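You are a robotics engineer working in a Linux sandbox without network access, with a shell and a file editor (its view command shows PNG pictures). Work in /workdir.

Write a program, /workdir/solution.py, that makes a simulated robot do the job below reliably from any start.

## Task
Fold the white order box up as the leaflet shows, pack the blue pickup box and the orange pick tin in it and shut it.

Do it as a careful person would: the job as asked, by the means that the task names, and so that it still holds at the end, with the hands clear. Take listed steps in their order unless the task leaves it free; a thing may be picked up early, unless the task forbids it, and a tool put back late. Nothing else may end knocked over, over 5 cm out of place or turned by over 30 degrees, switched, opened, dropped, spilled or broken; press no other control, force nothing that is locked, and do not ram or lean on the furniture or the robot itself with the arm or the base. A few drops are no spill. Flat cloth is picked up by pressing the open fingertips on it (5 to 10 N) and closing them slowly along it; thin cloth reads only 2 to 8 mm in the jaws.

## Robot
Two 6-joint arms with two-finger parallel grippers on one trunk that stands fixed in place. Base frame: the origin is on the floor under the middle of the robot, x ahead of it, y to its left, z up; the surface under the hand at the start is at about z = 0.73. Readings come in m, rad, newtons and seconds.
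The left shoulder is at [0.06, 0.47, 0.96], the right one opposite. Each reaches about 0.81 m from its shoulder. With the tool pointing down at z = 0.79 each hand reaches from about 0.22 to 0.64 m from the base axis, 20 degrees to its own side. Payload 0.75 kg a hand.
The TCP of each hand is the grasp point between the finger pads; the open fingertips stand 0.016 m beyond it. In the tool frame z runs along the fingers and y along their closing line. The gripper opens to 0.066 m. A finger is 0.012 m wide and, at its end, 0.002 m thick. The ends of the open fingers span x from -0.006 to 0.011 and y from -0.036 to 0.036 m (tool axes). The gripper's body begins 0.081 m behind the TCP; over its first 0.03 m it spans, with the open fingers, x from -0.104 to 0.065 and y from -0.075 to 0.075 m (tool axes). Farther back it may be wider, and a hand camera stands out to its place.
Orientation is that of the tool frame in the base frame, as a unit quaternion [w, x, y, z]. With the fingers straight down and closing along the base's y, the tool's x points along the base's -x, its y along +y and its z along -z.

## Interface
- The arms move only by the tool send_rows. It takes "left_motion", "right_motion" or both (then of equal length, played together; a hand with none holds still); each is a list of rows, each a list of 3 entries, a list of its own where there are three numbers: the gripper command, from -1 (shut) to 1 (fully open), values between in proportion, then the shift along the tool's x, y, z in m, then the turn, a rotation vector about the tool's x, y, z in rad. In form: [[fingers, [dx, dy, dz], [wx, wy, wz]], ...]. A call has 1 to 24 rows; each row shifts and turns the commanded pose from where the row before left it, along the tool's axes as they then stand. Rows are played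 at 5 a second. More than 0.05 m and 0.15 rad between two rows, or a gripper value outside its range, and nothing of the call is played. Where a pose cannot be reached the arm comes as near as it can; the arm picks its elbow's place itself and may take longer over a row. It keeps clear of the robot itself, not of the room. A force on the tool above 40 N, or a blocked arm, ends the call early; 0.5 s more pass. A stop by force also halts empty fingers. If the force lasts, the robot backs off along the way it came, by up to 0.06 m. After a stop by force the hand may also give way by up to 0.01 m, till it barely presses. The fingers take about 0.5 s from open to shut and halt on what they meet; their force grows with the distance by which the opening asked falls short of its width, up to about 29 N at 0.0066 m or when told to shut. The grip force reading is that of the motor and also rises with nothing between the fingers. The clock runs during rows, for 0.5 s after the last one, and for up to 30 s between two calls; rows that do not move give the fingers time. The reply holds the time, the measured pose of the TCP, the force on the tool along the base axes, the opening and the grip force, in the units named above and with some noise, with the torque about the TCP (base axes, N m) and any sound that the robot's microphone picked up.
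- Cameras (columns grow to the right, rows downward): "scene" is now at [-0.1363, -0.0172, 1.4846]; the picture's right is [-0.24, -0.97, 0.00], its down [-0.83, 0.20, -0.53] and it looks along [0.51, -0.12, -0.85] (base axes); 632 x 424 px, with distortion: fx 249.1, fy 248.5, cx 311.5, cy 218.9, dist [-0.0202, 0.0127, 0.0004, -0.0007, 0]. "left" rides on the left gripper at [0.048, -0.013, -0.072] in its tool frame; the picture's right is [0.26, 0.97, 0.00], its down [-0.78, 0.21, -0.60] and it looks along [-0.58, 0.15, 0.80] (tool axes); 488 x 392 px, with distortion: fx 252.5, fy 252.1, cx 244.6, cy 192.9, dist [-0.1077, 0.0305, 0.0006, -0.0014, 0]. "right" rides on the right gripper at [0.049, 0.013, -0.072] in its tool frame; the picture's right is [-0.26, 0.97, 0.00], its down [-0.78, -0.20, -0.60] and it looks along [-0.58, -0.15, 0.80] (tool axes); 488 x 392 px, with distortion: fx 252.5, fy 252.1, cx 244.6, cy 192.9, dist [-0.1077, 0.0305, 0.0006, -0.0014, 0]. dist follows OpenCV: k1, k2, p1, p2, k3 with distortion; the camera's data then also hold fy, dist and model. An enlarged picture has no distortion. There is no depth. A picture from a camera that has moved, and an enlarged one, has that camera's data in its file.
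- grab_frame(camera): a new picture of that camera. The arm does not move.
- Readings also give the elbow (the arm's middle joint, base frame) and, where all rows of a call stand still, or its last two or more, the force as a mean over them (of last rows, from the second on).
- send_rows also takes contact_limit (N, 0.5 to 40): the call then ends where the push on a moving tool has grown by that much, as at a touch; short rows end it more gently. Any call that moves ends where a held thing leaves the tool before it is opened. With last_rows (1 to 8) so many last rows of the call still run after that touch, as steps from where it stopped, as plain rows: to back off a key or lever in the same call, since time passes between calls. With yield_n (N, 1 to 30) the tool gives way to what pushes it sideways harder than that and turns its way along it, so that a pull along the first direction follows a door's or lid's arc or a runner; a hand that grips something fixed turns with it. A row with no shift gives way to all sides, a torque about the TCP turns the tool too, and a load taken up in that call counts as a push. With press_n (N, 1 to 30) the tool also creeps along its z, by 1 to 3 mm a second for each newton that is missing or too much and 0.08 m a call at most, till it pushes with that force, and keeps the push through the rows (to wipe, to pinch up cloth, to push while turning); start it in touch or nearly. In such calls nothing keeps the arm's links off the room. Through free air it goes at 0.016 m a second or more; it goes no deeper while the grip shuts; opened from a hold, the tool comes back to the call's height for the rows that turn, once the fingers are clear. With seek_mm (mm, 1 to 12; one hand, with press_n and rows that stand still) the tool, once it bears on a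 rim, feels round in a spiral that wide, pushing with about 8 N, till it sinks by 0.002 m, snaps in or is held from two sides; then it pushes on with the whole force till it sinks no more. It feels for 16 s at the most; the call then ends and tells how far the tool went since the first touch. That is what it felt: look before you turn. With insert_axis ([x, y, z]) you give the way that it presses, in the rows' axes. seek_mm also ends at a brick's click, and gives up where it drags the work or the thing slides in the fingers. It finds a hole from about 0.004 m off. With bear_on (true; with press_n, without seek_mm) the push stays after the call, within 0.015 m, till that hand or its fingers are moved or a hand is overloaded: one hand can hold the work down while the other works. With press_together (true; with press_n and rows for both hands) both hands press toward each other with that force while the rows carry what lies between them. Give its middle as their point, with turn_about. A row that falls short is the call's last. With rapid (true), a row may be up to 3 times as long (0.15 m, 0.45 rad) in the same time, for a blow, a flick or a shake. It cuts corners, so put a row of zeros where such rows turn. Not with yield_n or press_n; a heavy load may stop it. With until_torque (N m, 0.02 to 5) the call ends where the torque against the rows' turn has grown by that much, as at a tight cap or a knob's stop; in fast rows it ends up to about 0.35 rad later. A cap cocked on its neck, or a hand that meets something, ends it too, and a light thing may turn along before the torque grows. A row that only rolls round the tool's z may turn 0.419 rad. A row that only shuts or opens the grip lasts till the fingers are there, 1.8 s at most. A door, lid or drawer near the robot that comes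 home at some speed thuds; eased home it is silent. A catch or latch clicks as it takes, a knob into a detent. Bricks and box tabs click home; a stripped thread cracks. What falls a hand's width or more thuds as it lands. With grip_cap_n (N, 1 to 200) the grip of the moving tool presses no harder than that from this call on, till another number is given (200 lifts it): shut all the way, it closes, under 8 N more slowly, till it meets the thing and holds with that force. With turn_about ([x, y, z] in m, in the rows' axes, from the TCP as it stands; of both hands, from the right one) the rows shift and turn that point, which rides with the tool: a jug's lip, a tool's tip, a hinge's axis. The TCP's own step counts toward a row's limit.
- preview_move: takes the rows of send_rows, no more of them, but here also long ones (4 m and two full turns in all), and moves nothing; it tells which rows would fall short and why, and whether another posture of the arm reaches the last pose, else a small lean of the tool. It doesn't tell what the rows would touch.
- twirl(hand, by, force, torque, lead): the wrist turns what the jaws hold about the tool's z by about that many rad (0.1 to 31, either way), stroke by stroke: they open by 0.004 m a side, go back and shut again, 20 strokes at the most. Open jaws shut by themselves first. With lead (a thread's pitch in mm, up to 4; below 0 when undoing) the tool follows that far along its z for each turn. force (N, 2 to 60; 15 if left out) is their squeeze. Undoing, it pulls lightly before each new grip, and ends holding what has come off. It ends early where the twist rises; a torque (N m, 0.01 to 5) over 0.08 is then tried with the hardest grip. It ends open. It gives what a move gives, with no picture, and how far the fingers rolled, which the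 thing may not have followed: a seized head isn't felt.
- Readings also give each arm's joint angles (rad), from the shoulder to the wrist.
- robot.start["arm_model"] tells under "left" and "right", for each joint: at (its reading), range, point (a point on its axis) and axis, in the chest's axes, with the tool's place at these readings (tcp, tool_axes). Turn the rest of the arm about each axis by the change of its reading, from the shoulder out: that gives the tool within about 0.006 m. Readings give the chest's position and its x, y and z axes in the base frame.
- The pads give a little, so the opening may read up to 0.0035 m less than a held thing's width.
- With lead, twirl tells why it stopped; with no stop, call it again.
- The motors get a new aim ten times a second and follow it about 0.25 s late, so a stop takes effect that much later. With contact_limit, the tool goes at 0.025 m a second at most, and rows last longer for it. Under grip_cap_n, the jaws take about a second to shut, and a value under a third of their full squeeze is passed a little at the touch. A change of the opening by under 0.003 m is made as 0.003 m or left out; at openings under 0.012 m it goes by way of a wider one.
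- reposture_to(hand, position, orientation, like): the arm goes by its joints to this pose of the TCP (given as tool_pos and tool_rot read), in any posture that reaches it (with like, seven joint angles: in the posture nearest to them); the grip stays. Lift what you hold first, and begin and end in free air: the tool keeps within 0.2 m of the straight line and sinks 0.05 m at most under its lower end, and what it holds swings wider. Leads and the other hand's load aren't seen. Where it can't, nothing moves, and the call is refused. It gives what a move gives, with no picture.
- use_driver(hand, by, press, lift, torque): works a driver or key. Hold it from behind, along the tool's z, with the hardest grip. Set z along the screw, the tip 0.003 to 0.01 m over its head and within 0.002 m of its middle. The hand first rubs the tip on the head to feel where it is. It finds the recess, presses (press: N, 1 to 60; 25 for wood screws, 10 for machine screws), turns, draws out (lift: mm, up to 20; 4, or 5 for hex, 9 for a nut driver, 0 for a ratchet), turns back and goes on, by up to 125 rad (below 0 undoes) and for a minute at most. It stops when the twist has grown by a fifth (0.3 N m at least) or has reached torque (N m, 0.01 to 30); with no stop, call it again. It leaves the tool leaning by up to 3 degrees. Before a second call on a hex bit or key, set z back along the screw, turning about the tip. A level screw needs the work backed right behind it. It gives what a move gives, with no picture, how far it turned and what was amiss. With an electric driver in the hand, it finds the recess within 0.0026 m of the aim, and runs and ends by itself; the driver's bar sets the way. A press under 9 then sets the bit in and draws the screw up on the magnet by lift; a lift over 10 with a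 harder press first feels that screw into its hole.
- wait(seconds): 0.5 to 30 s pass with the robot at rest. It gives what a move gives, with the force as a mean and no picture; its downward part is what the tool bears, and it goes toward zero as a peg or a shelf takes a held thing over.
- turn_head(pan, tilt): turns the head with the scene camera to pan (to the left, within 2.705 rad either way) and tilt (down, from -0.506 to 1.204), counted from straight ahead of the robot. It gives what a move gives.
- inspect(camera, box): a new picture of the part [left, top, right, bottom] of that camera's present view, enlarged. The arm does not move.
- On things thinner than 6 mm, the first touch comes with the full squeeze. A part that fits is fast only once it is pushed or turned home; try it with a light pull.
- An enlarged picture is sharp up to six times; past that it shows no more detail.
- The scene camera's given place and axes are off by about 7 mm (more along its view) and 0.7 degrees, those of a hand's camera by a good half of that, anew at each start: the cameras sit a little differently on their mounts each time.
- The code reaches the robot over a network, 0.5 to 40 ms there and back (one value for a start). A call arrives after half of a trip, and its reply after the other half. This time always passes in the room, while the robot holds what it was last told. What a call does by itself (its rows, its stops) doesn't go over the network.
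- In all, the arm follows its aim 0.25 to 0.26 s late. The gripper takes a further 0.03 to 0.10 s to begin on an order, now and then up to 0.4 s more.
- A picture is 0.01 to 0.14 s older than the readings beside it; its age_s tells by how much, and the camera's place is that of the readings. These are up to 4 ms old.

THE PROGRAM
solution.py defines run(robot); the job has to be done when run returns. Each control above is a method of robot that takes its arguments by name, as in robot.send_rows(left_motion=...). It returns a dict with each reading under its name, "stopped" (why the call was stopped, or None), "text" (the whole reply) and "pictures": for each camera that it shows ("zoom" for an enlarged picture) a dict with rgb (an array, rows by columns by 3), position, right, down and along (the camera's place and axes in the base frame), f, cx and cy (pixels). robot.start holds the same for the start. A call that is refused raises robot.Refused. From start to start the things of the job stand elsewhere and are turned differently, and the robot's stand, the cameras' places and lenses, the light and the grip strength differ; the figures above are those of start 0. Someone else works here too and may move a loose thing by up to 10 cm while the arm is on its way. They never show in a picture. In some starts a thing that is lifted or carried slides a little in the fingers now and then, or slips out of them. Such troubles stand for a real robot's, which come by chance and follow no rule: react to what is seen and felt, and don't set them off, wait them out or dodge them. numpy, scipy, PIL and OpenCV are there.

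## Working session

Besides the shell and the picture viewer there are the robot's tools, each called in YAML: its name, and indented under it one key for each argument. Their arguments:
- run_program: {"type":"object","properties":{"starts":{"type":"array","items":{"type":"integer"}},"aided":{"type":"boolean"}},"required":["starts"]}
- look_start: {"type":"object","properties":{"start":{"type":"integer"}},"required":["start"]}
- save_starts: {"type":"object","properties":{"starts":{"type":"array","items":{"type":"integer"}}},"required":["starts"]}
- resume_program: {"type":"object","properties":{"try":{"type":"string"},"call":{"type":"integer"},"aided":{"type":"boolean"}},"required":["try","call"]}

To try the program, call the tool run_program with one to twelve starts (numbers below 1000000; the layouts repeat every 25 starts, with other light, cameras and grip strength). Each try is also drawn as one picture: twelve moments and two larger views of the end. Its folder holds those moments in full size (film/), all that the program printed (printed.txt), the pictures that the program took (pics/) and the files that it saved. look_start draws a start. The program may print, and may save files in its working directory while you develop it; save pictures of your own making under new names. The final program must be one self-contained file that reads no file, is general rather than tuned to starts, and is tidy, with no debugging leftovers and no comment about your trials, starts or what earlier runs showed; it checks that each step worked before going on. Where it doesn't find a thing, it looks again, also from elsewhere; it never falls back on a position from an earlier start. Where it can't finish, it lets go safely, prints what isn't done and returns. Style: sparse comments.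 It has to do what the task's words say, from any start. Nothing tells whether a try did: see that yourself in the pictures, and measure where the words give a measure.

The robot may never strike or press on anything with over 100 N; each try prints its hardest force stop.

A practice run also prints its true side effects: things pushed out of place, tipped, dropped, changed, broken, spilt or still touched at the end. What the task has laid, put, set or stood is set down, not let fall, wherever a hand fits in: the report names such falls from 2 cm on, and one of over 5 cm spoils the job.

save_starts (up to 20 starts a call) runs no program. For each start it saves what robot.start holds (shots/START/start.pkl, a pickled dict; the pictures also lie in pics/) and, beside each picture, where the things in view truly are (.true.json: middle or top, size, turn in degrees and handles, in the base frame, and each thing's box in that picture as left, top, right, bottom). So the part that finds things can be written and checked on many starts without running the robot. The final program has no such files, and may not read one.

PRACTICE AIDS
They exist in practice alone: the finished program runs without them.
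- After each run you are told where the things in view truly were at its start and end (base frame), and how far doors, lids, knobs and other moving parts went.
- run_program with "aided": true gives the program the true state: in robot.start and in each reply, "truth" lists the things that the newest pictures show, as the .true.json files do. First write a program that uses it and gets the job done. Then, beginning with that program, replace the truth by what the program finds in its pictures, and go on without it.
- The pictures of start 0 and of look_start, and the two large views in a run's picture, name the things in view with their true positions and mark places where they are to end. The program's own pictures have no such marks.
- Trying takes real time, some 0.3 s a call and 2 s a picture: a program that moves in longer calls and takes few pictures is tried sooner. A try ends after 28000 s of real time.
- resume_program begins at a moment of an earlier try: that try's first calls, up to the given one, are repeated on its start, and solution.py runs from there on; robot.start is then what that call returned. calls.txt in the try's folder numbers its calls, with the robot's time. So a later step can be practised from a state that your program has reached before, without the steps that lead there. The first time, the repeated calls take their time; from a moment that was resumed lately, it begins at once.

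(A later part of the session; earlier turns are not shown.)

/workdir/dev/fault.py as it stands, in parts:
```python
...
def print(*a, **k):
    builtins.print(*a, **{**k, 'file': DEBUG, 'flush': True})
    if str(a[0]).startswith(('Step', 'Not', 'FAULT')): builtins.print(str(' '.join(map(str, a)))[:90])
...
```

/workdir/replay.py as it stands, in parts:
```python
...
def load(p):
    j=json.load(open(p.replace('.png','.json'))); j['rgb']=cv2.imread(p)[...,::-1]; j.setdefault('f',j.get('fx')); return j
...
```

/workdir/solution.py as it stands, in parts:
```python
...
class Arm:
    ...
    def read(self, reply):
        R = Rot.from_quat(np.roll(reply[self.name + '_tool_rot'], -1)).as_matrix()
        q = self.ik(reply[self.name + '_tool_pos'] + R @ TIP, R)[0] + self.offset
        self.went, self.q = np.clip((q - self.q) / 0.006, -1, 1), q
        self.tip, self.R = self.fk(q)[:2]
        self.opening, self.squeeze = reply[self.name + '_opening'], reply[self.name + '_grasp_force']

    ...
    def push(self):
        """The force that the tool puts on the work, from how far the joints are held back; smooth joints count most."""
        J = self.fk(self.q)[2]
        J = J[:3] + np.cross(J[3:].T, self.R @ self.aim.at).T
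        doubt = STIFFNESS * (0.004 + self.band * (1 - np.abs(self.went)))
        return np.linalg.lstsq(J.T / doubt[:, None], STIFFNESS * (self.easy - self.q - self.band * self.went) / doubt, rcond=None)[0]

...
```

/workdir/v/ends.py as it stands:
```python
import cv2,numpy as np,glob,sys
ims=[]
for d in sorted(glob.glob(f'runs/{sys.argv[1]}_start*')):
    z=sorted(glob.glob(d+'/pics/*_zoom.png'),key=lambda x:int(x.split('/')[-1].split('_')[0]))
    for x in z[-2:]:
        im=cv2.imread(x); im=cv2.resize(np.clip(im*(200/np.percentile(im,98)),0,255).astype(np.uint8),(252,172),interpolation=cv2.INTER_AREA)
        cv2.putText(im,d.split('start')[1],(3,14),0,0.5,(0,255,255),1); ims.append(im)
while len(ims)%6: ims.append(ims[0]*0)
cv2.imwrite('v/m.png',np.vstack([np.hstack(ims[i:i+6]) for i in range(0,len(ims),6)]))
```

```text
truly, parts that move: white order box left side turns from 90 (shut) to 0 (open) degrees: 0 at the start, 0 to 138.1 on the way, 89.6 at the end; white order box left back ear turns from 90 (shut) to 0 (open) degrees: 0 at the start, -6.3 to 166.3 on the way, 89.7 at the end; white order box back wall turns from 90 (shut) to 0 (open) degrees: -0 at the start, -3.3 to 90.2 on the way, 87.7 at the end; white order box left front ear turns from 90 (shut) to 0 (open) degrees: -0 at the start, -6.4 to 165.6 on the way, 89.6 at the end; white order box front wall turns from 90 (shut) to 0 (open) degrees: -0 at the start, -0 to 90.5 on the way, 89.5 at the end; white order box left lid wing turns from 90 (shut) to 0 (open) degrees: 0 at the start, -0.1 to 172 on the way, 102.6 at the end; white order box right side turns from 90 (shut) to 0 (open) degrees: 0 at the start, 0 to 134.5 on the way, 89.6 at the end; white order box wall top turns from 90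 (shut) to 0 (open) degrees: -0 at the start, -0.1 to 85.4 on the way, 81.2 at the end

start 126: the program ran to its end; ended at 919 s after 898 calls; force stops 0; side effects: none; picture: runs/096_start126/film.png
truly, at the start (base frame, m): white order box middle [0.33, 0.038, 0.731], turned 33.0 degrees; blue pickup box middle [0.468, -0.269, 0.749], turned 49.0 degrees; white order box inside top [0.329, 0.039, 0.733], turned 33.0 degrees; orange pick tin middle [0.53, -0.33, 0.747], turned 41.0 degrees; white order box front wall middle [0.396, -0.064, 0.731], turned to -0.0 degrees (shut 90.0, open 0.0); white order box wall top middle [0.411, -0.088, 0.731], turned to -0.0 degrees (shut 90.0, open 0.0); white order box right side middle [0.428, 0.101, 0.731], turned to -0.0 degrees (shut 90.0, open 0.0); white order box left side middle [0.232, -0.025, 0.731], turned to 0.0 degrees (shut 90.0, open 0.0); white order box right front ear middle [0.494, -0.002, 0.731], turned to -0.0 degrees (shut 90.0, open 0.0); white order box inner wall middle [0.426, -0.112, 0.731], turned to -0.0 degrees (shut 90.0, open 0.0); white order box left front ear middle [0.298, -0.128, 0.731], turned to 0.0 degrees (shut 90.0, open 0.0); white order box back wall middle [0.264, 0.14, 0.731], turned to -0.0 degrees (shut 90.0, open 0.0); white order box right back ear middle [0.362, 0.203, 0.731], turned to 0.0 degrees (shut 90.0, open 0.0); order board middle [0.498, -0.299, 0.734], turned 46.0 degrees; white order box lid middle [0.201, 0.238, 0.731], turned to 0.0 degrees (shut 90.0, open 0.0); white order box right lid wing middle [0.289, 0.299, 0.731], turned to 0.0 degrees (shut 90.0, open 0.0)
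truly, at the end (base frame, m): white order box middle [0.376, 0.028, 0.731], turned -9.0 degrees; white order box wall top middle [0.361, -0.065, 0.782], turned to 84.6 degrees (shut 90.0, open 0.0); white order box front wall middle [0.361, -0.068, 0.757], turned to 89.5 degrees (shut 90.0, open 0.0); order board middle [0.498, -0.299, 0.734], turned 46.0 degrees; white order box left front ear middle [0.3, -0.055, 0.757], turned to 89.6 degrees (shut 90.0, open 0.0); white order box inner wall middle [0.362, -0.061, 0.758], turned to 94.5 degrees (shut 90.0, open 0.0); white order box lid flap middle [0.362, -0.056, 0.754], turned to 85.3 degrees (shut 90.0, open 0.0); white order box lid middle [0.377, 0.035, 0.778], turned to 94.4 degrees (shut 90.0, open 0.0); white order box left side middle [0.285, 0.042, 0.757], turned to 89.6 degrees (shut 90.0, open 0.0); white order box left lid wing middle [0.295, 0.045, 0.759], turned to 102.6 degrees (shut 90.0, open 0.0); white order box right lid wing middle [0.458, 0.019, 0.759], turned to 102.6 degrees (shut 90.0, open 0.0); white order box right side middle [0.466, 0.014, 0.757], turned to 89.6 degrees (shut 90.0, open 0.0); yellow band t-shirt middle [0.655, 0.564, 0.765], its own corners (two of the hem, then the upper outer ends) [[0.65, 0.483, 0.732], [0.632, 0.559, 0.731], [0.753, 0.58, 0.731], [0.582, 0.503, 0.733]], the middle of its top edge [0.708, 0.656, 0.732], 17% lying open; white order box back wall middle [0.391, 0.124, 0.757], turned to 87.7 degrees (shut 90.0, open 0.0)
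truly, parts that move: white order box front wall turns from 90 (shut) to 0 (open) degrees: -0 at the start, -0 to 90.5 on the way, 89.5 at the end; white order box wall top turns from 90 (shut) to 0 (open) degrees: -0 at the start, -0.1 to 98.1 on the way, 84.6 at the end; white order box right side turns from 90 (shut) to 0 (open) degrees: -0 at the start, -0 to 135 on the way, 89.6 at the end; white order box left side turns from 90 (shut) to 0 (open) degrees: 0 at the start, 0 to 139 on the way, 89.6 at the end; white order box right front ear turns from 90 (shut) to 0 (open) degrees: -0 at the start, -1.5 to 169.3 on the way, 89.6 at the end; white order box inner wall turns from 90 (shut) to 0 (open) degrees: -0 at the start, -0 to 110.4 on the way, 94.5 at the end; white order box left front ear turns from 90 (shut) to 0 (open) degrees: 0 at the start, -8.2 to 166.2 on the way, 89.6 at the end; white order box back wall turns from 90 (shut) to 0 (open) degrees: -0 at the start, -2.8 to 90.5 on the way, 87.7 at the end

start 127: the program ran to its end; ended at 932 s after 905 calls; force stops 0; side effects: none; picture: runs/096_start127/film.png
truly, at the start (base frame, m): white order box middle [0.447, 0.052, 0.731], turned -11.0 degrees; blue pickup box middle [0.461, -0.251, 0.749], turned 5.0 degrees; white order box inside top [0.448, 0.054, 0.733], turned -11.0 degrees; orange pick tin middle [0.465, -0.338, 0.747], turned -3.0 degrees; order board middle [0.463, -0.293, 0.734], turned 2.0 degrees; white order box left side middle [0.333, 0.075, 0.731], turned to 0.0 degrees (shut 90.0, open 0.0); white order box left front ear middle [0.31, -0.045, 0.731], turned to -0.0 degrees (shut 90.0, open 0.0); white order box inner wall middle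 [0.413, -0.122, 0.731], turned to 0.0 degrees (shut 90.0, open 0.0); white order box front wall middle [0.424, -0.067, 0.731], turned to -0.0 degrees (shut 90.0, open 0.0); white order box left back ear middle [0.356, 0.194, 0.731], turned to 0.0 degrees (shut 90.0, open 0.0); white order box wall top middle [0.419, -0.095, 0.731], turned to -0.0 degrees (shut 90.0, open 0.0); white order box back wall middle [0.471, 0.172, 0.731], turned to -0.0 degrees (shut 90.0, open 0.0); white order box right front ear middle [0.538, -0.09, 0.731], turned to -0.0 degrees (shut 90.0, open 0.0); white order box right side middle [0.562, 0.03, 0.731], turned to 0.0 degrees (shut 90.0, open 0.0); white order box left lid wing middle [0.389, 0.31, 0.731], turned to 0.0 degrees (shut 90.0, open 0.0); white order box right back ear middle [0.585, 0.149, 0.731], turned to 0.0 degrees (shut 90.0, open 0.0)
truly, at the end (base frame, m): white order box middle [0.378, 0.032, 0.731], turned -10.0 degrees; order board middle [0.463, -0.293, 0.734], turned 2.0 degrees; white order box wall top middle [0.361, -0.06, 0.782], turned to 85.6 degrees (shut 90.0, open 0.0); white order box front wall middle [0.361, -0.063, 0.757], turned to 89.4 degrees (shut 90.0, open 0.0); white order box left front ear middle [0.3, -0.049, 0.757], turned to 89.6 degrees (shut 90.0, open 0.0); white order box inner wall middle [0.362, -0.056, 0.757], turned to 93.5 degrees (shut 90.0, open 0.0); white order box lid flap middle [0.363, -0.051, 0.754], turned to 85.4 degrees (shut 90.0, open 0.0); white order box lid middle [0.379, 0.039, 0.778], turned to 94.4 degrees (shut 90.0, open 0.0); white order box left side middle [0.287, 0.049, 0.757], turned to 89.6 degrees (shut 90.0, open 0.0); white order box left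 lid wing middle [0.297, 0.051, 0.759], turned to 102.7 degrees (shut 90.0, open 0.0); white order box right lid wing middle [0.46, 0.022, 0.759], turned to 102.6 degrees (shut 90.0, open 0.0); white order box right side middle [0.468, 0.016, 0.757], turned to 89.6 degrees (shut 90.0, open 0.0); white order box back wall middle [0.395, 0.128, 0.757], turned to 87.7 degrees (shut 90.0, open 0.0)
truly, parts that move: white order box left side turns from 90 (shut) to 0 (open) degrees: 0 at the start, 0 to 140.3 on the way, 89.6 at the end; white order box left front ear turns from 90 (shut) to 0 (open) degrees: -0 at the start, -10.4 to 163.7 on the way, 89.6 at the end; white order box inner wall turns from 90 (shut) to 0 (open) degrees: 0 at the start, 0 to 110.6 on the way, 93.5 at the end; white order box front wall turns from 90 (shut) to 0 (open) degrees: -0 at the start, -0 to 90.5 on the way, 89.4 at the end; white order box left back ear turns from 90 (shut) to 0 (open) degrees: 0 at the start, -10.4 to 167.1 on the way, 89.4 at the end; white order box wall top turns from 90 (shut) to 0 (open) degrees: -0 at the start, -0.1 to 97.9 on the way, 85.6 at the end; white order box back wall turns from 90 (shut) to 0 (open) degrees: -0 at the start, -2.8 to 90.5 on the way, 87.7 at the end; white order box right front ear turns from 90 (shut) to 0 (open) degrees: -0 at the start, -1.7 to 169.4 on the way, 89.6 at the end

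start 128: the program ran to its end; ended at 889 s after 866 calls; force stops 0; side effects: none; picture: runs/096_start128/film.png
truly, at the start (base frame, m): white order box middle [0.342, 0.038, 0.731], turned -3.0 degrees; blue pickup box middle [0.376, -0.281, 0.749], turned -42.0 degrees; white order box inside top [0.342, 0.04, 0.733], turned -3.0 degrees; orange pick tin middle [0.314, -0.343, 0.747], turned -50.0 degrees; white order box back wall middle [0.348, 0.16, 0.731], turned to -0.0 degrees (shut 90.0, open 0.0); white order box right side middle [0.458, 0.032, 0.731], turned to 0.0 degrees (shut 90.0, open 0.0); white order box left side middle [0.225, 0.044, 0.731], turned to 0.0 degrees (shut 90.0, open 0.0); white order box front wall middle [0.336, -0.083, 0.731], turned to -0.0 degrees (shut 90.0, open 0.0); white order box right back ear middle [0.464, 0.154, 0.731], turned to 0.0 degrees (shut 90.0, open 0.0); white order box left back ear middle [0.232, 0.165, 0.731], turned to 0.0 degrees (shut 90.0, open 0.0); white order box wall top middle [0.334, -0.112, 0.731], turned to -0.0 degrees (shut 90.0, open 0.0); white order box right front ear middle [0.452, -0.09, 0.731], turned to -0.0 degrees (shut 90.0, open 0.0); white order box left front ear middle [0.219, -0.078, 0.731], turned to -0.0 degrees (shut 90.0, open 0.0); white order box inner wall middle [0.333, -0.139, 0.731], turned to 0.0 degrees (shut 90.0, open 0.0); order board middle [0.346, -0.311, 0.734], turned -45.0 degrees; white order box lid middle [0.354, 0.276, 0.731], turned to 0.0 degrees (shut 90.0, open 0.0)
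truly, at the end (base frame, m): white order box middle [0.39, 0.043, 0.731], turned -10.0 degrees; order board middle [0.346, -0.311, 0.734], turned -45.0 degrees; white order box wall top middle [0.374, -0.049, 0.782], turned to 86.7 degrees (shut 90.0, open 0.0); white order box front wall middle [0.373, -0.052, 0.757], turned to 89.4 degrees (shut 90.0, open 0.0); white order box left front ear middle [0.312, -0.038, 0.757], turned to 89.6 degrees (shut 90.0, open 0.0); white order box inner wall middle [0.374, -0.045, 0.757], turned to 92.5 degrees (shut 90.0, open 0.0); white order box lid flap middle [0.375, -0.041, 0.754], turned to 85.3 degrees (shut 90.0, open 0.0); white order box lid middle [0.391, 0.05, 0.778], turned to 94.4 degrees (shut 90.0, open 0.0); white order box left side middle [0.299, 0.059, 0.757], turned to 89.6 degrees (shut 90.0, open 0.0); white order box left lid wing middle [0.309, 0.062, 0.759], turned to 102.6 degrees (shut 90.0, open 0.0); yellow band t-shirt middle [0.655, 0.514, 0.765], its own corners (two of the hem, then the upper outer ends) [[0.65, 0.433, 0.732], [0.632, 0.509, 0.731], [0.753, 0.53, 0.731], [0.582, 0.453, 0.733]], the middle of its top edge [0.708, 0.606, 0.732], 17% lying open; white order box back wall middle [0.406, 0.14, 0.757], turned to 87.7 degrees (shut 90.0, open 0.0); white order box right lid wing middle [0.472, 0.034, 0.759], turned to 102.5 degrees (shut 90.0, open 0.0); white order box right side middle [0.48, 0.028, 0.757], turned to 89.6 degrees (shut 90.0, open 0.0)
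truly, parts that move: white order box back wall turns from 90 (shut) to 0 (open) degrees: -0 at the start, -3.3 to 90.5 on the way, 87.7 at the end; white order box right side turns from 90 (shut) to 0 (open) degrees: 0 at the start, 0 to 134.9 on the way, 89.6 at the end; white order box left side turns from 90 (shut) to 0 (open) degrees: 0 at the start, 0 to 141 on the way, 89.6 at the end; white order box front wall turns from 90 (shut) to 0 (open) degrees: -0 at the start, -0 to 90.6 on the way, 89.4 at the end; white order box right back ear turns from 90 (shut) to 0 (open) degrees: 0 at the start, -1.3 to 167.8 on the way, 89.6 at the end; white order box left back ear turns from 90 (shut) to 0 (open) degrees: 0 at the start, -12.4 to 166.8 on the way, 89.6 at the end; white order box wall top turns from 90 (shut) to 0 (open) degrees: -0 at the start, -0.2 to 98.3 on the way, 86.7 at the end; white order box right front ear turns from 90 (shut) to 0 (open) degrees: -0 at the start, -1.4 to 169.7 on the way, 89.6 at the end

start 129: the program ran to its end; ended at 919 s after 901 calls; force stops 0; side effects: none; picture: runs/096_start129/film.png
truly, at the start (base frame, m): white order box middle [0.418, 0.097, 0.731], turned 10.0 degrees; blue pickup box middle [0.538, -0.286, 0.749], turned -108.0 degrees; white order box inside top [0.418, 0.098, 0.733], turned 10.0 degrees; orange pick tin middle [0.457, -0.255, 0.747], turned -116.0 degrees; white order box left side middle [0.303, 0.076, 0.731], turned to 0.0 degrees (shut 90.0, open 0.0); white order box left back ear middle [0.282, 0.196, 0.731], turned to 0.0 degrees (shut 90.0, open 0.0); order board middle [0.499, -0.271, 0.734], turned -111.0 degrees; white order box back wall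 middle [0.397, 0.217, 0.731], turned to -0.0 degrees (shut 90.0, open 0.0); white order box inner wall middle [0.449, -0.079, 0.731], turned to 0.0 degrees (shut 90.0, open 0.0); white order box left front ear middle [0.324, -0.044, 0.731], turned to -0.0 degrees (shut 90.0, open 0.0); white order box wall top middle [0.444, -0.051, 0.731], turned to -0.0 degrees (shut 90.0, open 0.0); white order box front wall middle [0.439, -0.023, 0.731], turned to -0.0 degrees (shut 90.0, open 0.0); white order box right side middle [0.533, 0.117, 0.731], turned to 0.0 degrees (shut 90.0, open 0.0); white order box left lid wing middle [0.271, 0.316, 0.731], turned to 0.0 degrees (shut 90.0, open 0.0); white order box right back ear middle [0.511, 0.236, 0.731], turned to 0.0 degrees (shut 90.0, open 0.0); white order box lid middle [0.376, 0.331, 0.731], turned to 0.0 degrees (shut 90.0, open 0.0)
truly, at the end (base frame, m): white order box middle [0.381, 0.029, 0.731], turned -8.0 degrees; white order box wall top middle [0.367, -0.064, 0.782], turned to 84.6 degrees (shut 90.0, open 0.0); order board middle [0.499, -0.271, 0.734], turned -111.0 degrees; white order box front wall middle [0.366, -0.067, 0.757], turned to 89.5 degrees (shut 90.0, open 0.0); white order box left front ear middle [0.305, -0.055, 0.757], turned to 89.6 degrees (shut 90.0, open 0.0); white order box inner wall middle [0.367, -0.06, 0.758], turned to 94.5 degrees (shut 90.0, open 0.0); white order box lid flap middle [0.368, -0.056, 0.754], turned to 85.4 degrees (shut 90.0, open 0.0); white order box lid middle [0.382, 0.036, 0.778], turned to 94.4 degrees (shut 90.0, open 0.0); white order box left side middle [0.29, 0.042, 0.757], turned to 89.6 degrees (shut 90.0, open 0.0); white order box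 left lid wing middle [0.299, 0.045, 0.759], turned to 102.8 degrees (shut 90.0, open 0.0); white order box right lid wing middle [0.463, 0.021, 0.759], turned to 102.7 degrees (shut 90.0, open 0.0); white order box right side middle [0.471, 0.015, 0.757], turned to 89.6 degrees (shut 90.0, open 0.0); white order box back wall middle [0.395, 0.125, 0.757], turned to 87.7 degrees (shut 90.0, open 0.0)
truly, parts that move: white order box left side turns from 90 (shut) to 0 (open) degrees: 0 at the start, 0 to 139.5 on the way, 89.6 at the end; white order box left back ear turns from 90 (shut) to 0 (open) degrees: 0 at the start, -9.2 to 167.6 on the way, 89.5 at the end; white order box back wall turns from 90 (shut) to 0 (open) degrees: -0 at the start, -2.8 to 90.5 on the way, 87.7 at the end; white order box inner wall turns from 90 (shut) to 0 (open) degrees: 0 at the start, 0 to 110.1 on the way, 94.5 at the end; white order box left front ear turns from 90 (shut) to 0 (open) degrees: -0 at the start, -9.3 to 165.3 on the way, 89.6 at the end; white order box wall top turns from 90 (shut) to 0 (open) degrees: -0 at the start, -0.1 to 97.4 on the way, 84.6 at the end; white order box front wall turns from 90 (shut) to 0 (open) degrees: -0 at the start, -0 to 90.5 on the way, 89.5 at the end; white order box right side turns from 90 (shut) to 0 (open) degrees: 0 at the start, 0 to 135.1 on the way, 89.6 at the end

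start 130: the program ran to its end; ended at 1018 s after 961 calls; force stops 0; side effects: none; picture: runs/096_start130/film.png
truly, at the start (base frame, m): white order box middle [0.374, 0.094, 0.731], turned -9.0 degrees; blue pickup box middle [0.348, -0.271, 0.749], turned 121.0 degrees; white order box inside top [0.375, 0.095, 0.733], turned -9.0 degrees; orange pick tin middle [0.425, -0.23, 0.747], turned 113.0 degrees; order board middle [0.385, -0.251, 0.734], turned 118.0 degrees; white order box left side middle [0.259, 0.112, 0.731], turned to 0.0 degrees (shut 90.0, open 0.0); white order box left front ear middle [0.24, -0.009, 0.731], turned to -0.0 degrees (shut 90.0, open 0.0); white order box front wall middle [0.355, -0.027, 0.731], turned to -0.0 degrees (shut 90.0, open 0.0); white order box wall top middle [0.35, -0.055, 0.731], turned to -0.0 degrees (shut 90.0, open 0.0); white order box inner wall middle [0.346, -0.082, 0.731], turned to 0.0 degrees (shut 90.0, open 0.0); white order box left back ear middle [0.279, 0.232, 0.731], turned to 0.0 degrees (shut 90.0, open 0.0); white order box back wall middle [0.394, 0.214, 0.731], turned to -0.0 degrees (shut 90.0, open 0.0); white order box right side middle [0.49, 0.075, 0.731], turned to 0.0 degrees (shut 90.0, open 0.0); white order box right front ear middle [0.47, -0.046, 0.731], turned to -0.0 degrees (shut 90.0, open 0.0); white order box right back ear middle [0.509, 0.195, 0.731], turned to 0.0 degrees (shut 90.0, open 0.0); white order box left lid wing middle [0.308, 0.349, 0.731], turned to 0.0 degrees (shut 90.0, open 0.0)
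truly, at the end (base frame, m): white order box middle [0.387, 0.037, 0.731], turned -11.0 degrees; order board middle [0.39, -0.235, 0.734], turned 117.0 degrees; white order box wall top middle [0.37, -0.054, 0.782], turned to 83.0 degrees (shut 90.0, open 0.0); white order box front wall middle [0.369, -0.058, 0.757], turned to 89.5 degrees (shut 90.0, open 0.0); white order box inner wall middle [0.37, -0.051, 0.758], turned to 96.1 degrees (shut 90.0, open 0.0); white order box left front ear middle [0.308, -0.042, 0.757], turned to 89.6 degrees (shut 90.0, open 0.0); white order box lid flap middle [0.371, -0.046, 0.754], turned to 85.4 degrees (shut 90.0, open 0.0); white order box lid middle [0.389, 0.044, 0.778], turned to 94.4 degrees (shut 90.0, open 0.0); white order box left side middle [0.297, 0.055, 0.757], turned to 89.6 degrees (shut 90.0, open 0.0); white order box left lid wing middle [0.307, 0.057, 0.759], turned to 102.6 degrees (shut 90.0, open 0.0); white order box right side middle [0.477, 0.02, 0.757], turned to 89.6 degrees (shut 90.0, open 0.0); white order box right lid wing middle [0.469, 0.026, 0.759], turned to 102.6 degrees (shut 90.0, open 0.0); white order box back wall middle [0.406, 0.133, 0.757], turned to 87.7 degrees (shut 90.0, open 0.0)
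truly, parts that move: white order box left side turns from 90 (shut) to 0 (open) degrees: 0 at the start, 0 to 136.7 on the way, 89.6 at the end; white order box left front ear turns from 90 (shut) to 0 (open) degrees: -0 at the start, -3.6 to 169.8 on the way, 89.6 at the end; white order box front wall turns from 90 (shut) to 0 (open) degrees: -0 at the start, -0 to 90.5 on the way, 89.5 at the end; white order box wall top turns from 90 (shut) to 0 (open) degrees: -0 at the start, -0.1 to 98.1 on the way, 83 at the end; white order box inner wall turns from 90 (shut) to 0 (open) degrees: 0 at the start, 0 to 110.2 on the way, 96.1 at the end; white order box left back ear turns from 90 (shut) to 0 (open) degrees: 0 at the start, -3.6 to 166.9 on the way, 89.7 at the end; white order box back wall turns from 90 (shut) to 0 (open) degrees: -0 at the start, -2.8 to 89.9 on the way, 87.7 at the end; white order box right side turns from 90 (shut) to 0 (open) degrees: 0 at the start, 0 to 135.8 on the way, 89.6 at the end

start 131: the program ran to its end; ended at 948 s after 928 calls; force stops 0; side effects: none; picture: runs/096_start131/film.png
truly, at the start (base frame, m): white order box middle [0.338, 0.091, 0.731], turned -17.0 degrees; blue pickup box middle [0.361, -0.286, 0.749], turned -136.0 degrees; white order box inside top [0.339, 0.093, 0.733], turned -17.0 degrees; orange pick tin middle [0.304, -0.221, 0.747], turned -144.0 degrees; order board middle [0.334, -0.255, 0.734], turned -139.0 degrees; white order box inner wall middle [0.286, -0.079, 0.731], turned to 0.0 degrees (shut 90.0, open 0.0); white order box right front ear middle [0.413, -0.06, 0.731], turned to -0.0 degrees (shut 90.0, open 0.0); white order box wall top middle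 [0.294, -0.052, 0.731], turned to -0.0 degrees (shut 90.0, open 0.0); white order box front wall middle [0.302, -0.025, 0.731], turned to -0.0 degrees (shut 90.0, open 0.0); white order box left side middle [0.227, 0.126, 0.731], turned to 0.0 degrees (shut 90.0, open 0.0); white order box left front ear middle [0.191, 0.009, 0.731], turned to -0.0 degrees (shut 90.0, open 0.0); white order box back wall middle [0.374, 0.208, 0.731], turned to -0.0 degrees (shut 90.0, open 0.0); white order box left back ear middle [0.263, 0.242, 0.731], turned to 0.0 degrees (shut 90.0, open 0.0); white order box right side middle [0.45, 0.057, 0.731], turned to 0.0 degrees (shut 90.0, open 0.0); white order box right back ear middle [0.485, 0.173, 0.731], turned to 0.0 degrees (shut 90.0, open 0.0); orange cloth middle [0.719, -0.264, 0.749], its own corners [[0.625, -0.298, 0.731], [0.696, -0.343, 0.731], [0.746, -0.229, 0.753], [0.67, -0.237, 0.731]], 22% lying open
truly, at the end (base frame, m): white order box middle [0.389, 0.034, 0.731], turned -11.0 degrees; order board middle [0.334, -0.255, 0.734], turned -139.0 degrees; white order box wall top middle [0.372, -0.058, 0.782], turned to 87.1 degrees (shut 90.0, open 0.0); white order box front wall middle [0.371, -0.061, 0.757], turned to 89.4 degrees (shut 90.0, open 0.0); white order box left front ear middle [0.31, -0.046, 0.757], turned to 89.6 degrees (shut 90.0, open 0.0); white order box inner wall middle [0.372, -0.054, 0.757], turned to 92.1 degrees (shut 90.0, open 0.0); white order box lid flap middle [0.373, -0.049, 0.754], turned to 85.3 degrees (shut 90.0, open 0.0); white order box lid middle [0.39, 0.041, 0.778], turned to 94.4 degrees (shut 90.0, open 0.0); white order box left side middle [0.299, 0.051, 0.757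], turned to 89.6 degrees (shut 90.0, open 0.0); white order box left lid wing middle [0.309, 0.054, 0.759], turned to 102.6 degrees (shut 90.0, open 0.0); white order box right side middle [0.479, 0.017, 0.757], turned to 89.6 degrees (shut 90.0, open 0.0); white order box right lid wing middle [0.471, 0.023, 0.759], turned to 102.6 degrees (shut 90.0, open 0.0); yellow band t-shirt middle [0.655, 0.614, 0.765], its own corners (two of the hem, then the upper outer ends) [[0.651, 0.533, 0.732], [0.632, 0.609, 0.731], [0.753, 0.63, 0.731], [0.582, 0.553, 0.733]], the middle of its top edge [0.708, 0.706, 0.732], 17% lying open; white order box back wall middle [0.407, 0.13, 0.757], turned to 87.7 degrees (shut 90.0, open 0.0)
truly, parts that move: white order box inner wall turns from 90 (shut) to 0 (open) degrees: 0 at the start, 0 to 110 on the way, 92.1 at the end; white order box right front ear turns from 90 (shut) to 0 (open) degrees: -0 at the start, -1.7 to 165.8 on the way, 89.6 at the end; white order box wall top turns from 90 (shut) to 0 (open) degrees: -0 at the start, -0.1 to 98.2 on the way, 87.1 at the end; white order box front wall turns from 90 (shut) to 0 (open) degrees: -0 at the start, -0 to 90.5 on the way, 89.4 at the end; white order box left side turns from 90 (shut) to 0 (open) degrees: 0 at the start, 0 to 133.4 on the way, 89.6 at the end; white order box left front ear turns from 90 (shut) to 0 (open) degrees: -0 at the start, -1.4 to 169.4 on the way, 89.6 at the end; white order box back wall turns from 90 (shut) to 0 (open) degrees: -0 at the start, -3.4 to 90.4 on the way, 87.7 at the end; white order box left back ear turns from 90 (shut) to 0 (open) degrees: 0 at the start, 0 to 166.7 on the way, 89.6 at the end

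start 132: the program ran to its end; ended at 918 s after 881 calls; force stops 0; side effects: none; picture: runs/096_start132/film.png
truly, at the start (base frame, m): white order box middle [0.397, 0.139, 0.731], turned -2.0 degrees; blue pickup box middle [0.502, -0.225, 0.749], turned 17.0 degrees; white order box inside top [0.397, 0.141, 0.733], turned -2.0 degrees; orange pick tin middle [0.523, -0.309, 0.747], turned 9.0 degrees; white order box left side middle [0.28, 0.144, 0.731], turned to 0.0 degrees (shut 90.0, open 0.0); white order box left front ear middle [0.276, 0.021, 0.731], turned to -0.0 degrees (shut 90.0, open 0.0); white order box front wall middle [0.392, 0.017, 0.731], turned to -0.0 degrees (shut 90.0, open 0.0); white order box left back ear middle [0.285, 0.265, 0.731], turned to 0.0 degrees (shut 90.0, open 0.0); white order box wall top middle [0.391, -0.011, 0.731], turned to -0.0 degrees (shut 90.0, open 0.0); white order box back wall middle [0.401, 0.261, 0.731], turned to -0.0 degrees (shut 90.0, open 0.0); white order box inner wall middle [0.39, -0.039, 0.731], turned to 0.0 degrees (shut 90.0, open 0.0); order board middle [0.512, -0.265, 0.734], turned 14.0 degrees; white order box right side middle [0.513, 0.135, 0.731], turned to 0.0 degrees (shut 90.0, open 0.0); white order box right front ear middle [0.509, 0.012, 0.731], turned to -0.0 degrees (shut 90.0, open 0.0); white order box right back ear middle [0.518, 0.256, 0.731], turned to 0.0 degrees (shut 90.0, open 0.0); white order box left lid wing middle [0.299, 0.385, 0.731], turned to 0.0 degrees (shut 90.0, open 0.0)
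truly, at the end (base frame, m): white order box middle [0.386, 0.02, 0.731], turned -11.0 degrees; white order box wall top middle [0.368, -0.072, 0.782], turned to 87.4 degrees (shut 90.0, open 0.0); white order box front wall middle [0.367, -0.075, 0.757], turned to 89.4 degrees (shut 90.0, open 0.0); white order box left front ear middle [0.307, -0.06, 0.757], turned to 89.6 degrees (shut 90.0, open 0.0); white order box inner wall middle [0.369, -0.068, 0.757], turned to 91.8 degrees (shut 90.0, open 0.0); white order box lid flap middle [0.369, -0.064, 0.754], turned to 85.3 degrees (shut 90.0, open 0.0); order board middle [0.513, -0.267, 0.734], turned 14.0 degrees; white order box lid middle [0.387, 0.027, 0.778], turned to 94.4 degrees (shut 90.0, open 0.0); white order box left side middle [0.296, 0.037, 0.757], turned to 89.6 degrees (shut 90.0, open 0.0); white order box left lid wing middle [0.305, 0.04, 0.759], turned to 102.7 degrees (shut 90.0, open 0.0); white order box right lid wing middle [0.468, 0.009, 0.759], turned to 102.6 degrees (shut 90.0, open 0.0); white order box right side middle [0.476, 0.003, 0.757], turned to 89.6 degrees (shut 90.0, open 0.0); white order box back wall middle [0.404, 0.116, 0.757], turned to 87.7 degrees (shut 90.0, open 0.0)
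truly, parts that move: white order box left side turns from 90 (shut) to 0 (open) degrees: 0 at the start, -0.1 to 139.5 on the way, 89.6 at the end; white order box left front ear turns from 90 (shut) to 0 (open) degrees: -0 at the start, -9.2 to 165.9 on the way, 89.6 at the end; white order box front wall turns from 90 (shut) to 0 (open) degrees: -0 at the start, -0 to 90.5 on the way, 89.4 at the end; white order box left back ear turns from 90 (shut) to 0 (open) degrees: 0 at the start, -9.2 to 168.6 on the way, 89.6 at the end; white order box wall top turns from 90 (shut) to 0 (open) degrees: -0 at the start, -0.1 to 98.4 on the way, 87.4 at the end; white order box back wall turns from 90 (shut) to 0 (open) degrees: -0 at the start, -3.6 to 90.5 on the way, 87.7 at the end; white order box inner wall turns from 90 (shut) to 0 (open) degrees: 0 at the start, 0 to 110.3 on the way, 91.8 at the end; white order box right side turns from 90 (shut) to 0 (open) degrees: 0 at the start, 0 to 134.9 on the way, 89.6 at the end

start 133: the program ran to its end; ended at 949 s after 935 calls; force stops 0; side effects: none; picture: runs/096_start133/film.png
truly, at the start (base frame, m): white order box middle [0.321, 0.136, 0.731], turned 13.0 degrees; blue pickup box middle [0.464, -0.274, 0.749], turned -131.0 degrees; white order box inside top [0.32, 0.138, 0.733], turned 13.0 degrees; orange pick tin middle [0.402, -0.214, 0.747], turned -139.0 degrees; order board middle [0.434, -0.245, 0.734], turned -134.0 degrees; white order box front wall middle [0.348, 0.018, 0.731], turned to -0.0 degrees (shut 90.0, open 0.0); white order box left front ear middle [0.235, -0.009, 0.731], turned to -0.0 degrees (shut 90.0, open 0.0); white order box left side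 middle [0.207, 0.11, 0.731], turned to 0.0 degrees (shut 90.0, open 0.0); white order box wall top middle [0.355, -0.01, 0.731], turned to -0.0 degrees (shut 90.0, open 0.0); white order box inner wall middle [0.361, -0.037, 0.731], turned to 0.0 degrees (shut 90.0, open 0.0); white order box right front ear middle [0.462, 0.044, 0.731], turned to -0.0 degrees (shut 90.0, open 0.0); white order box right side middle [0.434, 0.163, 0.731], turned to 0.0 degrees (shut 90.0, open 0.0); white order box back wall middle [0.293, 0.255, 0.731], turned to -0.0 degrees (shut 90.0, open 0.0); white order box left back ear middle [0.18, 0.228, 0.731], turned to 0.0 degrees (shut 90.0, open 0.0); orange cloth middle [0.719, -0.264, 0.749], its own corners [[0.625, -0.298, 0.731], [0.696, -0.343, 0.731], [0.746, -0.229, 0.753], [0.67, -0.237, 0.731]], 22% lying open; white order box right back ear middle [0.406, 0.281, 0.731], turned to 0.0 degrees (shut 90.0, open 0.0)
truly, at the end (base frame, m): white order box middle [0.38, 0.017, 0.731], turned -9.0 degrees; order board middle [0.434, -0.245, 0.734], turned -134.0 degrees; white order box wall top middle [0.366, -0.076, 0.782], turned to 87.8 degrees (shut 90.0, open 0.0); white order box front wall middle [0.366, -0.079, 0.757], turned to 89.4 degrees (shut 90.0, open 0.0); white order box left front ear middle [0.304, -0.066, 0.757], turned to 89.6 degrees (shut 90.0, open 0.0); white order box inner wall middle [0.367, -0.072, 0.757], turned to 91.4 degrees (shut 90.0, open 0.0); white order box lid flap middle [0.367, -0.068, 0.754], turned to 85.4 degrees (shut 90.0, open 0.0); white order box lid middle [0.381, 0.024, 0.778], turned to 94.4 degrees (shut 90.0, open 0.0); white order box left side middle [0.289, 0.03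, 0.757], turned to 89.6 degrees (shut 90.0, open 0.0); white order box left lid wing middle [0.299, 0.033, 0.759], turned to 102.7 degrees (shut 90.0, open 0.0); white order box right lid wing middle [0.462, 0.009, 0.759], turned to 102.6 degrees (shut 90.0, open 0.0); white order box right side middle [0.471, 0.003, 0.757], turned to 89.6 degrees (shut 90.0, open 0.0); yellow band t-shirt middle [0.655, 0.614, 0.765], its own corners (two of the hem, then the upper outer ends) [[0.651, 0.533, 0.732], [0.632, 0.609, 0.731], [0.753, 0.63, 0.731], [0.582, 0.553, 0.733]], the middle of its top edge [0.708, 0.706, 0.732], 17% lying open; white order box back wall middle [0.394, 0.113, 0.757], turned to 87.7 degrees (shut 90.0, open 0.0)
truly, parts that move: white order box front wall turns from 90 (shut) to 0 (open) degrees: -0 at the start, -0 to 90.5 on the way, 89.4 at the end; white order box left front ear turns from 90 (shut) to 0 (open) degrees: -0 at the start, -10.5 to 167.9 on the way, 89.6 at the end; white order box left side turns from 90 (shut) to 0 (open) degrees: 0 at the start, 0 to 140.1 on the way, 89.6 at the end; white order box wall top turns from 90 (shut) to 0 (open) degrees: -0 at the start, -0.1 to 98.4 on the way, 87.8 at the end; white order box inner wall turns from 90 (shut) to 0 (open) degrees: 0 at the start, 0 to 110.2 on the way, 91.4 at the end; white order box right front ear turns from 90 (shut) to 0 (open) degrees: -0 at the start, -1.8 to 168.8 on the way, 89.6 at the end; white order box right side turns from 90 (shut) to 0 (open) degrees: 0 at the start, 0 to 135.4 on the way, 89.6 at the end; white order box back wall turns from 90 (shut) to 0 (open) degrees: -0 at the start, -3.5 to 90.5 on the way, 87.7 at the end

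start 136: the program ran to its end; ended at 919 s after 902 calls; force stops 0; side effects: none; picture: runs/096_start136/film.png
truly, at the start (base frame, m): white order box middle [0.395, 0.106, 0.731], turned 29.0 degrees; blue pickup box middle [0.658, -0.183, 0.749], turned -162.0 degrees; white order box inside top [0.394, 0.107, 0.733], turned 29.0 degrees; orange pick tin middle [0.636, -0.099, 0.747], turned -170.0 degrees; white order box back wall middle [0.336, 0.213, 0.731], turned to -0.0 degrees (shut 90.0, open 0.0); white order box left back ear middle [0.234, 0.156, 0.731], turned to 0.0 degrees (shut 90.0, open 0.0); white order box left side middle [0.293, 0.05, 0.731], turned to 0.0 degrees (shut 90.0, open 0.0); white order box right back ear middle [0.439, 0.268, 0.731], turned to 0.0 degrees (shut 90.0, open 0.0); white order box lid middle [0.28, 0.315, 0.731], turned to 0.0 degrees (shut 90.0, open 0.0); white order box right side middle [0.497, 0.162, 0.731], turned to 0.0 degrees (shut 90.0, open 0.0); white order box left lid wing middle [0.185, 0.266, 0.731], turned to 0.0 degrees (shut 90.0, open 0.0); white order box front wall middle [0.453, -0.001, 0.731], turned to -0.0 degrees (shut 90.0, open 0.0); white order box left front ear middle [0.351, -0.058, 0.731], turned to -0.0 degrees (shut 90.0, open 0.0); white order box wall top middle [0.467, -0.026, 0.731], turned to -0.0 degrees (shut 90.0, open 0.0); white order box right lid wing middle [0.372, 0.369, 0.731], turned to 0.0 degrees (shut 90.0, open 0.0); white order box right front ear middle [0.556, 0.054, 0.731], turned to -0.0 degrees (shut 90.0, open 0.0)
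truly, at the end (base frame, m): white order box middle [0.377, 0.026, 0.731], turned -8.0 degrees; yellow band t-shirt middle [0.276, 0.65, 0.765], its own corners (two of the hem, then the upper outer ends) [[0.33, 0.59, 0.732], [0.264, 0.63, 0.731], [0.334, 0.731, 0.731], [0.268, 0.555, 0.733]], the middle of its top edge [0.248, 0.752, 0.732], 17% lying open; white order box wall top middle [0.365, -0.067, 0.782], turned to 85.8 degrees (shut 90.0, open 0.0); white order box front wall middle [0.365, -0.07, 0.757], turned to 89.4 degrees (shut 90.0, open 0.0); white order box left front ear middle [0.303, -0.058, 0.757], turned to 89.6 degrees (shut 90.0, open 0.0); white order box inner wall middle [0.366, -0.063, 0.757], turned to 93.3 degrees (shut 90.0, open 0.0); white order box lid flap middle [0.366, -0.058, 0.754], turned to 85.4 degrees (shut 90.0, open 0.0); white order box lid middle [0.378, 0.033, 0.778], turned to 94.4 degrees (shut 90.0, open 0.0); white order box left side middle [0.287, 0.038, 0.757], turned to 89.6 degrees (shut 90.0, open 0.0); white order box left lid wing middle [0.296, 0.041, 0.759], turned to 102.7 degrees (shut 90.0, open 0.0); white order box right lid wing middle [0.46, 0.019, 0.759], turned to 102.6 degrees (shut 90.0, open 0.0); white order box right side middle [0.468, 0.014, 0.757], turned to 89.6 degrees (shut 90.0, open 0.0); order box leaflet middle [0.687, 0.38, 0.863], turned -61.0 degrees; white order box back wall middle [0.39, 0.123, 0.757], turned to 87.7 degrees (shut 90.0, open 0.0); order board middle [0.647, -0.147, 0.734], turned -163.0 degrees
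truly, parts that move: white order box back wall turns from 90 (shut) to 0 (open) degrees: -0 at the start, -4 to 90.5 on the way, 87.7 at the end; white order box left back ear turns from 90 (shut) to 0 (open) degrees: 0 at the start, -5.8 to 169.8 on the way, 89.6 at the end; white order box left side turns from 90 (shut) to 0 (open) degrees: 0 at the start, 0 to 137.9 on the way, 89.6 at the end; white order box right back ear turns from 90 (shut) to 0 (open) degrees: 0 at the start, -1.1 to 170.6 on the way, 89.7 at the end; white order box lid turns from 90 (shut) to 0 (open) degrees: 0 at the start, -3.3 to 94.4 on the way, 94.4 at the end; white order box right side turns from 90 (shut) to 0 (open) degrees: 0 at the start, 0 to 134.8 on the way, 89.6 at the end; white order box left lid wing turns from 90 (shut) to 0 (open) degrees: 0 at the start, 0 to 172 on the way, 102.7 at the end; white order box front wall turns from 90 (shut) to 0 (open) degrees: -0 at the start, -0 to 90.5 on the way, 89.4 at the end
```

```bash
cd /workdir; python v/ends.py 096; cmp solution.py runs/096_start136/solution.py && cmp solution.py runs/095_start112/solution.py && echo same; grep -n "print(\|open(\|pickle\|truth\|self.say\|self.keep\|self.trace" solution.py; grep -n "#" solution.py | cut -c1-170; python -m pyflakes solution.py 2>&1 | head; grep -H . runs/096_start*/printed.txt; grep -n "def push" -A0 solution.py; grep -c "\.push()" solution.py
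```

```text
same
1378:            print('Step broken off:', str(trouble)[:160])
1489:            print(f'Not done: {", ".join(name for name, _ in stages[done:])} ({str(trouble)[:200]})')
26:# Corners of the hand's rail, camera, mount and wrist, from the fingertips.
306:# name: the panel it hangs on, a point of its crease, the way out from that, its outline (mm, on the flat blank)
612:# Hand poses over the blank for calibration: place (mm), lean along u and v, roll (degrees).
1075:            # The press after the click seats the tabs to their full depth.
1083:# The back wall's and the lid's angles while the box is held by its flat flap.
1173:            # Tipping the tray lifts the flap to the other hand.
1215:                # Wider jaws would take the wing by its edge, and it would prop them open.
1310:# Where the box has to lie for both hands to reach their work, the slack in that, and how it is brought there.
python3.13: No module named pyflakes
runs/096_start104/printed.txt:Step broken off: a wing was not pinched flat
174:    def push(self):
0
```

View /workdir/v/m.png

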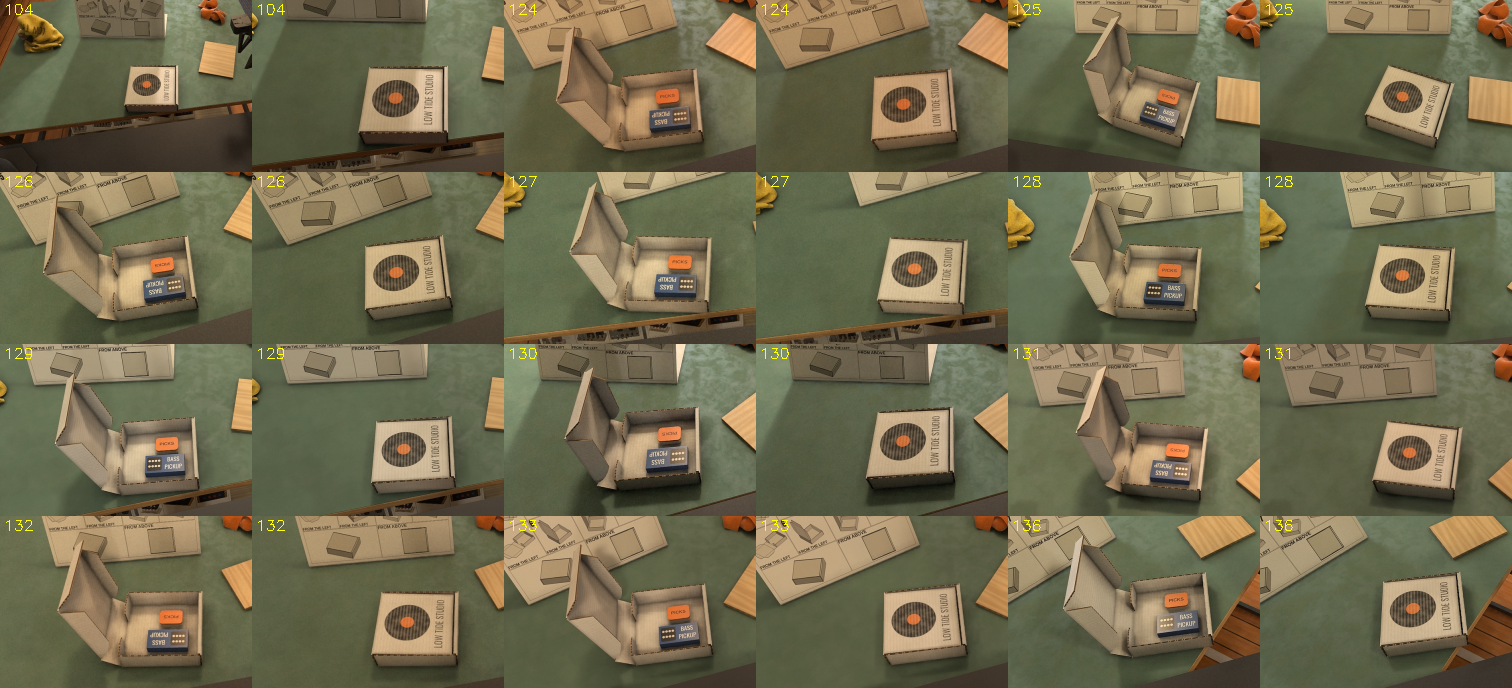

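```bash
cd /workdir && python - <<'E'
import ast,re,collections
src=open('solution.py').read(); t=ast.parse(src)
loads=collections.Counter(); stores=collections.Counter(); defs=[]
for n in ast.walk(t):
    if isinstance(n,ast.Attribute): (loads if isinstance(n.ctx,ast.Load) else stores)[n.attr]+=1
    elif isinstance(n,ast.Name): (loads if isinstance(n.ctx,ast.Load) else stores)[n.id]+=1
    elif isinstance(n,(ast.FunctionDef,ast.ClassDef)): defs.append(n.name)
print('unused defs',[d for d in defs if not loads[d]]); print('unread',[k for k in stores if not loads[k]])
for f in ast.walk(t):
    if isinstance(f,ast.FunctionDef):
        L={n.id for n in ast.walk(f) if isinstance(n,ast.Name) and isinstance(n.ctx,ast.Load)}
        S={n.id for n in ast.walk(f) if isinstance(n,ast.Name) and isinstance(n.ctx,ast.Store)}|{a.arg for a in f.args.args}
        if S-L-{'_','self'}: print(f.name,S-L-{'_','self'})
E
grep -n "\.went\|\.easy\|self\.band\|\.squeeze\|lean_in\|\.bias" solution.py | cut -c1-170
cat > v/bd.py <<'E'
import cv2,numpy as np,glob,json,sys
def rect(x):
    j=json.load(open(x[:-3]+'json')); j=j.get('camera',j) if isinstance(j.get('camera'),dict) else j
    im=cv2.imread(x); R=np.column_stack([j[k] for k in('right','down','along')]); p=np.array(j['position'])
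    g=np.stack(np.meshgrid(np.linspace(0.56,0.26,150),np.linspace(-0.02,-0.36,170),[0.737],indexing='ij'),-1)[:,:,0]
    d=(g-p)@R; xy=(d[...,:2]/d[...,2:]*j['f']+[j['cx'],j['cy']]).astype(np.float32)
    return cv2.remap(im,xy[...,0],xy[...,1],cv2.INTER_LINEAR)
rows=[]
for d in ('095_start115','096_start130'):
    f=[x for x in sorted(glob.glob(f'runs/{d}/pics/*.png'),key=lambda x:int(x.split('/')[-1].split('_')[0])) if '/000_' not in x]
    C=[(int(l.split()[0]),float(l.split()[1])) for l in open(f'runs/{d}/calls.txt') if l.split()[-1] in ('grab_frame','inspect')]
    z=[(x,c) for x,c in zip(f,C) if 'zoom' in x]
    z=[z[i] for i in np.unique(np.linspace(0,len(z)-1,16).astype(int))]
    ims=[]
    for x,c in z:
        im=rect(x); im=np.clip(im*1.5,0,255).astype(np.uint8); im[::25]//=2; im[:,::25]//=2
        cv2.putText(im,f'{c[0]} {c[1]:.0f}s',(3,12),0,0.4,(0,255,255),1); ims.append(im)
    rows+=[np.hstack(ims[:8]),np.hstack(ims[8:])]
z=sorted(glob.glob('runs/096_start104/pics/*_zoom.png'),key=lambda x:int(x.split('/')[-1].split('_')[0]))
rows.append(np.hstack([cv2.resize(cv2.imread(x),(272,180)) for x in z[-7:-2]]))
cv2.imwrite('v/m.png',np.vstack(rows))
E
python v/bd.py
```

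```text
unused defs []
unread ['_']
99:        self.went, self.q = np.clip((q - self.q) / 0.006, -1, 1), q
101:        self.opening, self.squeeze = reply[self.name + '_opening'], reply[self.name + '_grasp_force']
106:        self.target = self.easy = self.q
107:        self.band, self.slack, self.run, self.load, self.bias = np.zeros((5, 6))
166:        self.target, self.load, self.aim, self.band = q, load, pose, band
167:        self.easy = q + band * self.slack + load + self.bias
168:        was, goal = self.command, self.tcp(np.clip(self.easy + sag + self.trim - self.offset, LOW, HIGH))
178:        doubt = STIFFNESS * (0.004 + self.band * (1 - np.abs(self.went)))
179:        return np.linalg.lstsq(J.T / doubt[:, None], STIFFNESS * (self.easy - self.q - self.band * self.went) / doubt, rcond=None)[0]
184:        self.trim, self.easy = self.trim + change, self.easy - change
187:    def lean_in(self, gain=0.6, effort=EFFORT):
189:        self.bias = np.clip(self.bias + gain * (self.target - self.q), -effort / STIFFNESS, effort / STIFFNESS)
272:                arm.lean_in(0.8, 1.7 * EFFORT)
276:            arm.bias = np.zeros(6)
286:            if was - arm.opening < 0.0005 and arm.squeeze > 4:
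472:        self.free, self.band, self.pixel = free[keep], band[keep], pixel[keep]
484:        if self.band.any():
486:            strength = np.where(self.band[:, None], 0.4 * (np.minimum(a, c) + (a + c) / 2) - 0.8 * b, strength)
499:        self.weight = np.clip((b - 0.05) / 0.2, 0, 1) * (merit[rows, k] > 0) * np.where(self.free | self.band, 1, 0.5)
506:        worth = np.where(self.free | self.band, 1, 0.25)
512:        return np.where(self.free | self.band, np.tanh((strength - 0.14) / 0.1), 0.5 * np.tanh((strength - 0.07) / 0.07))
946:            arm.lean_in()
```

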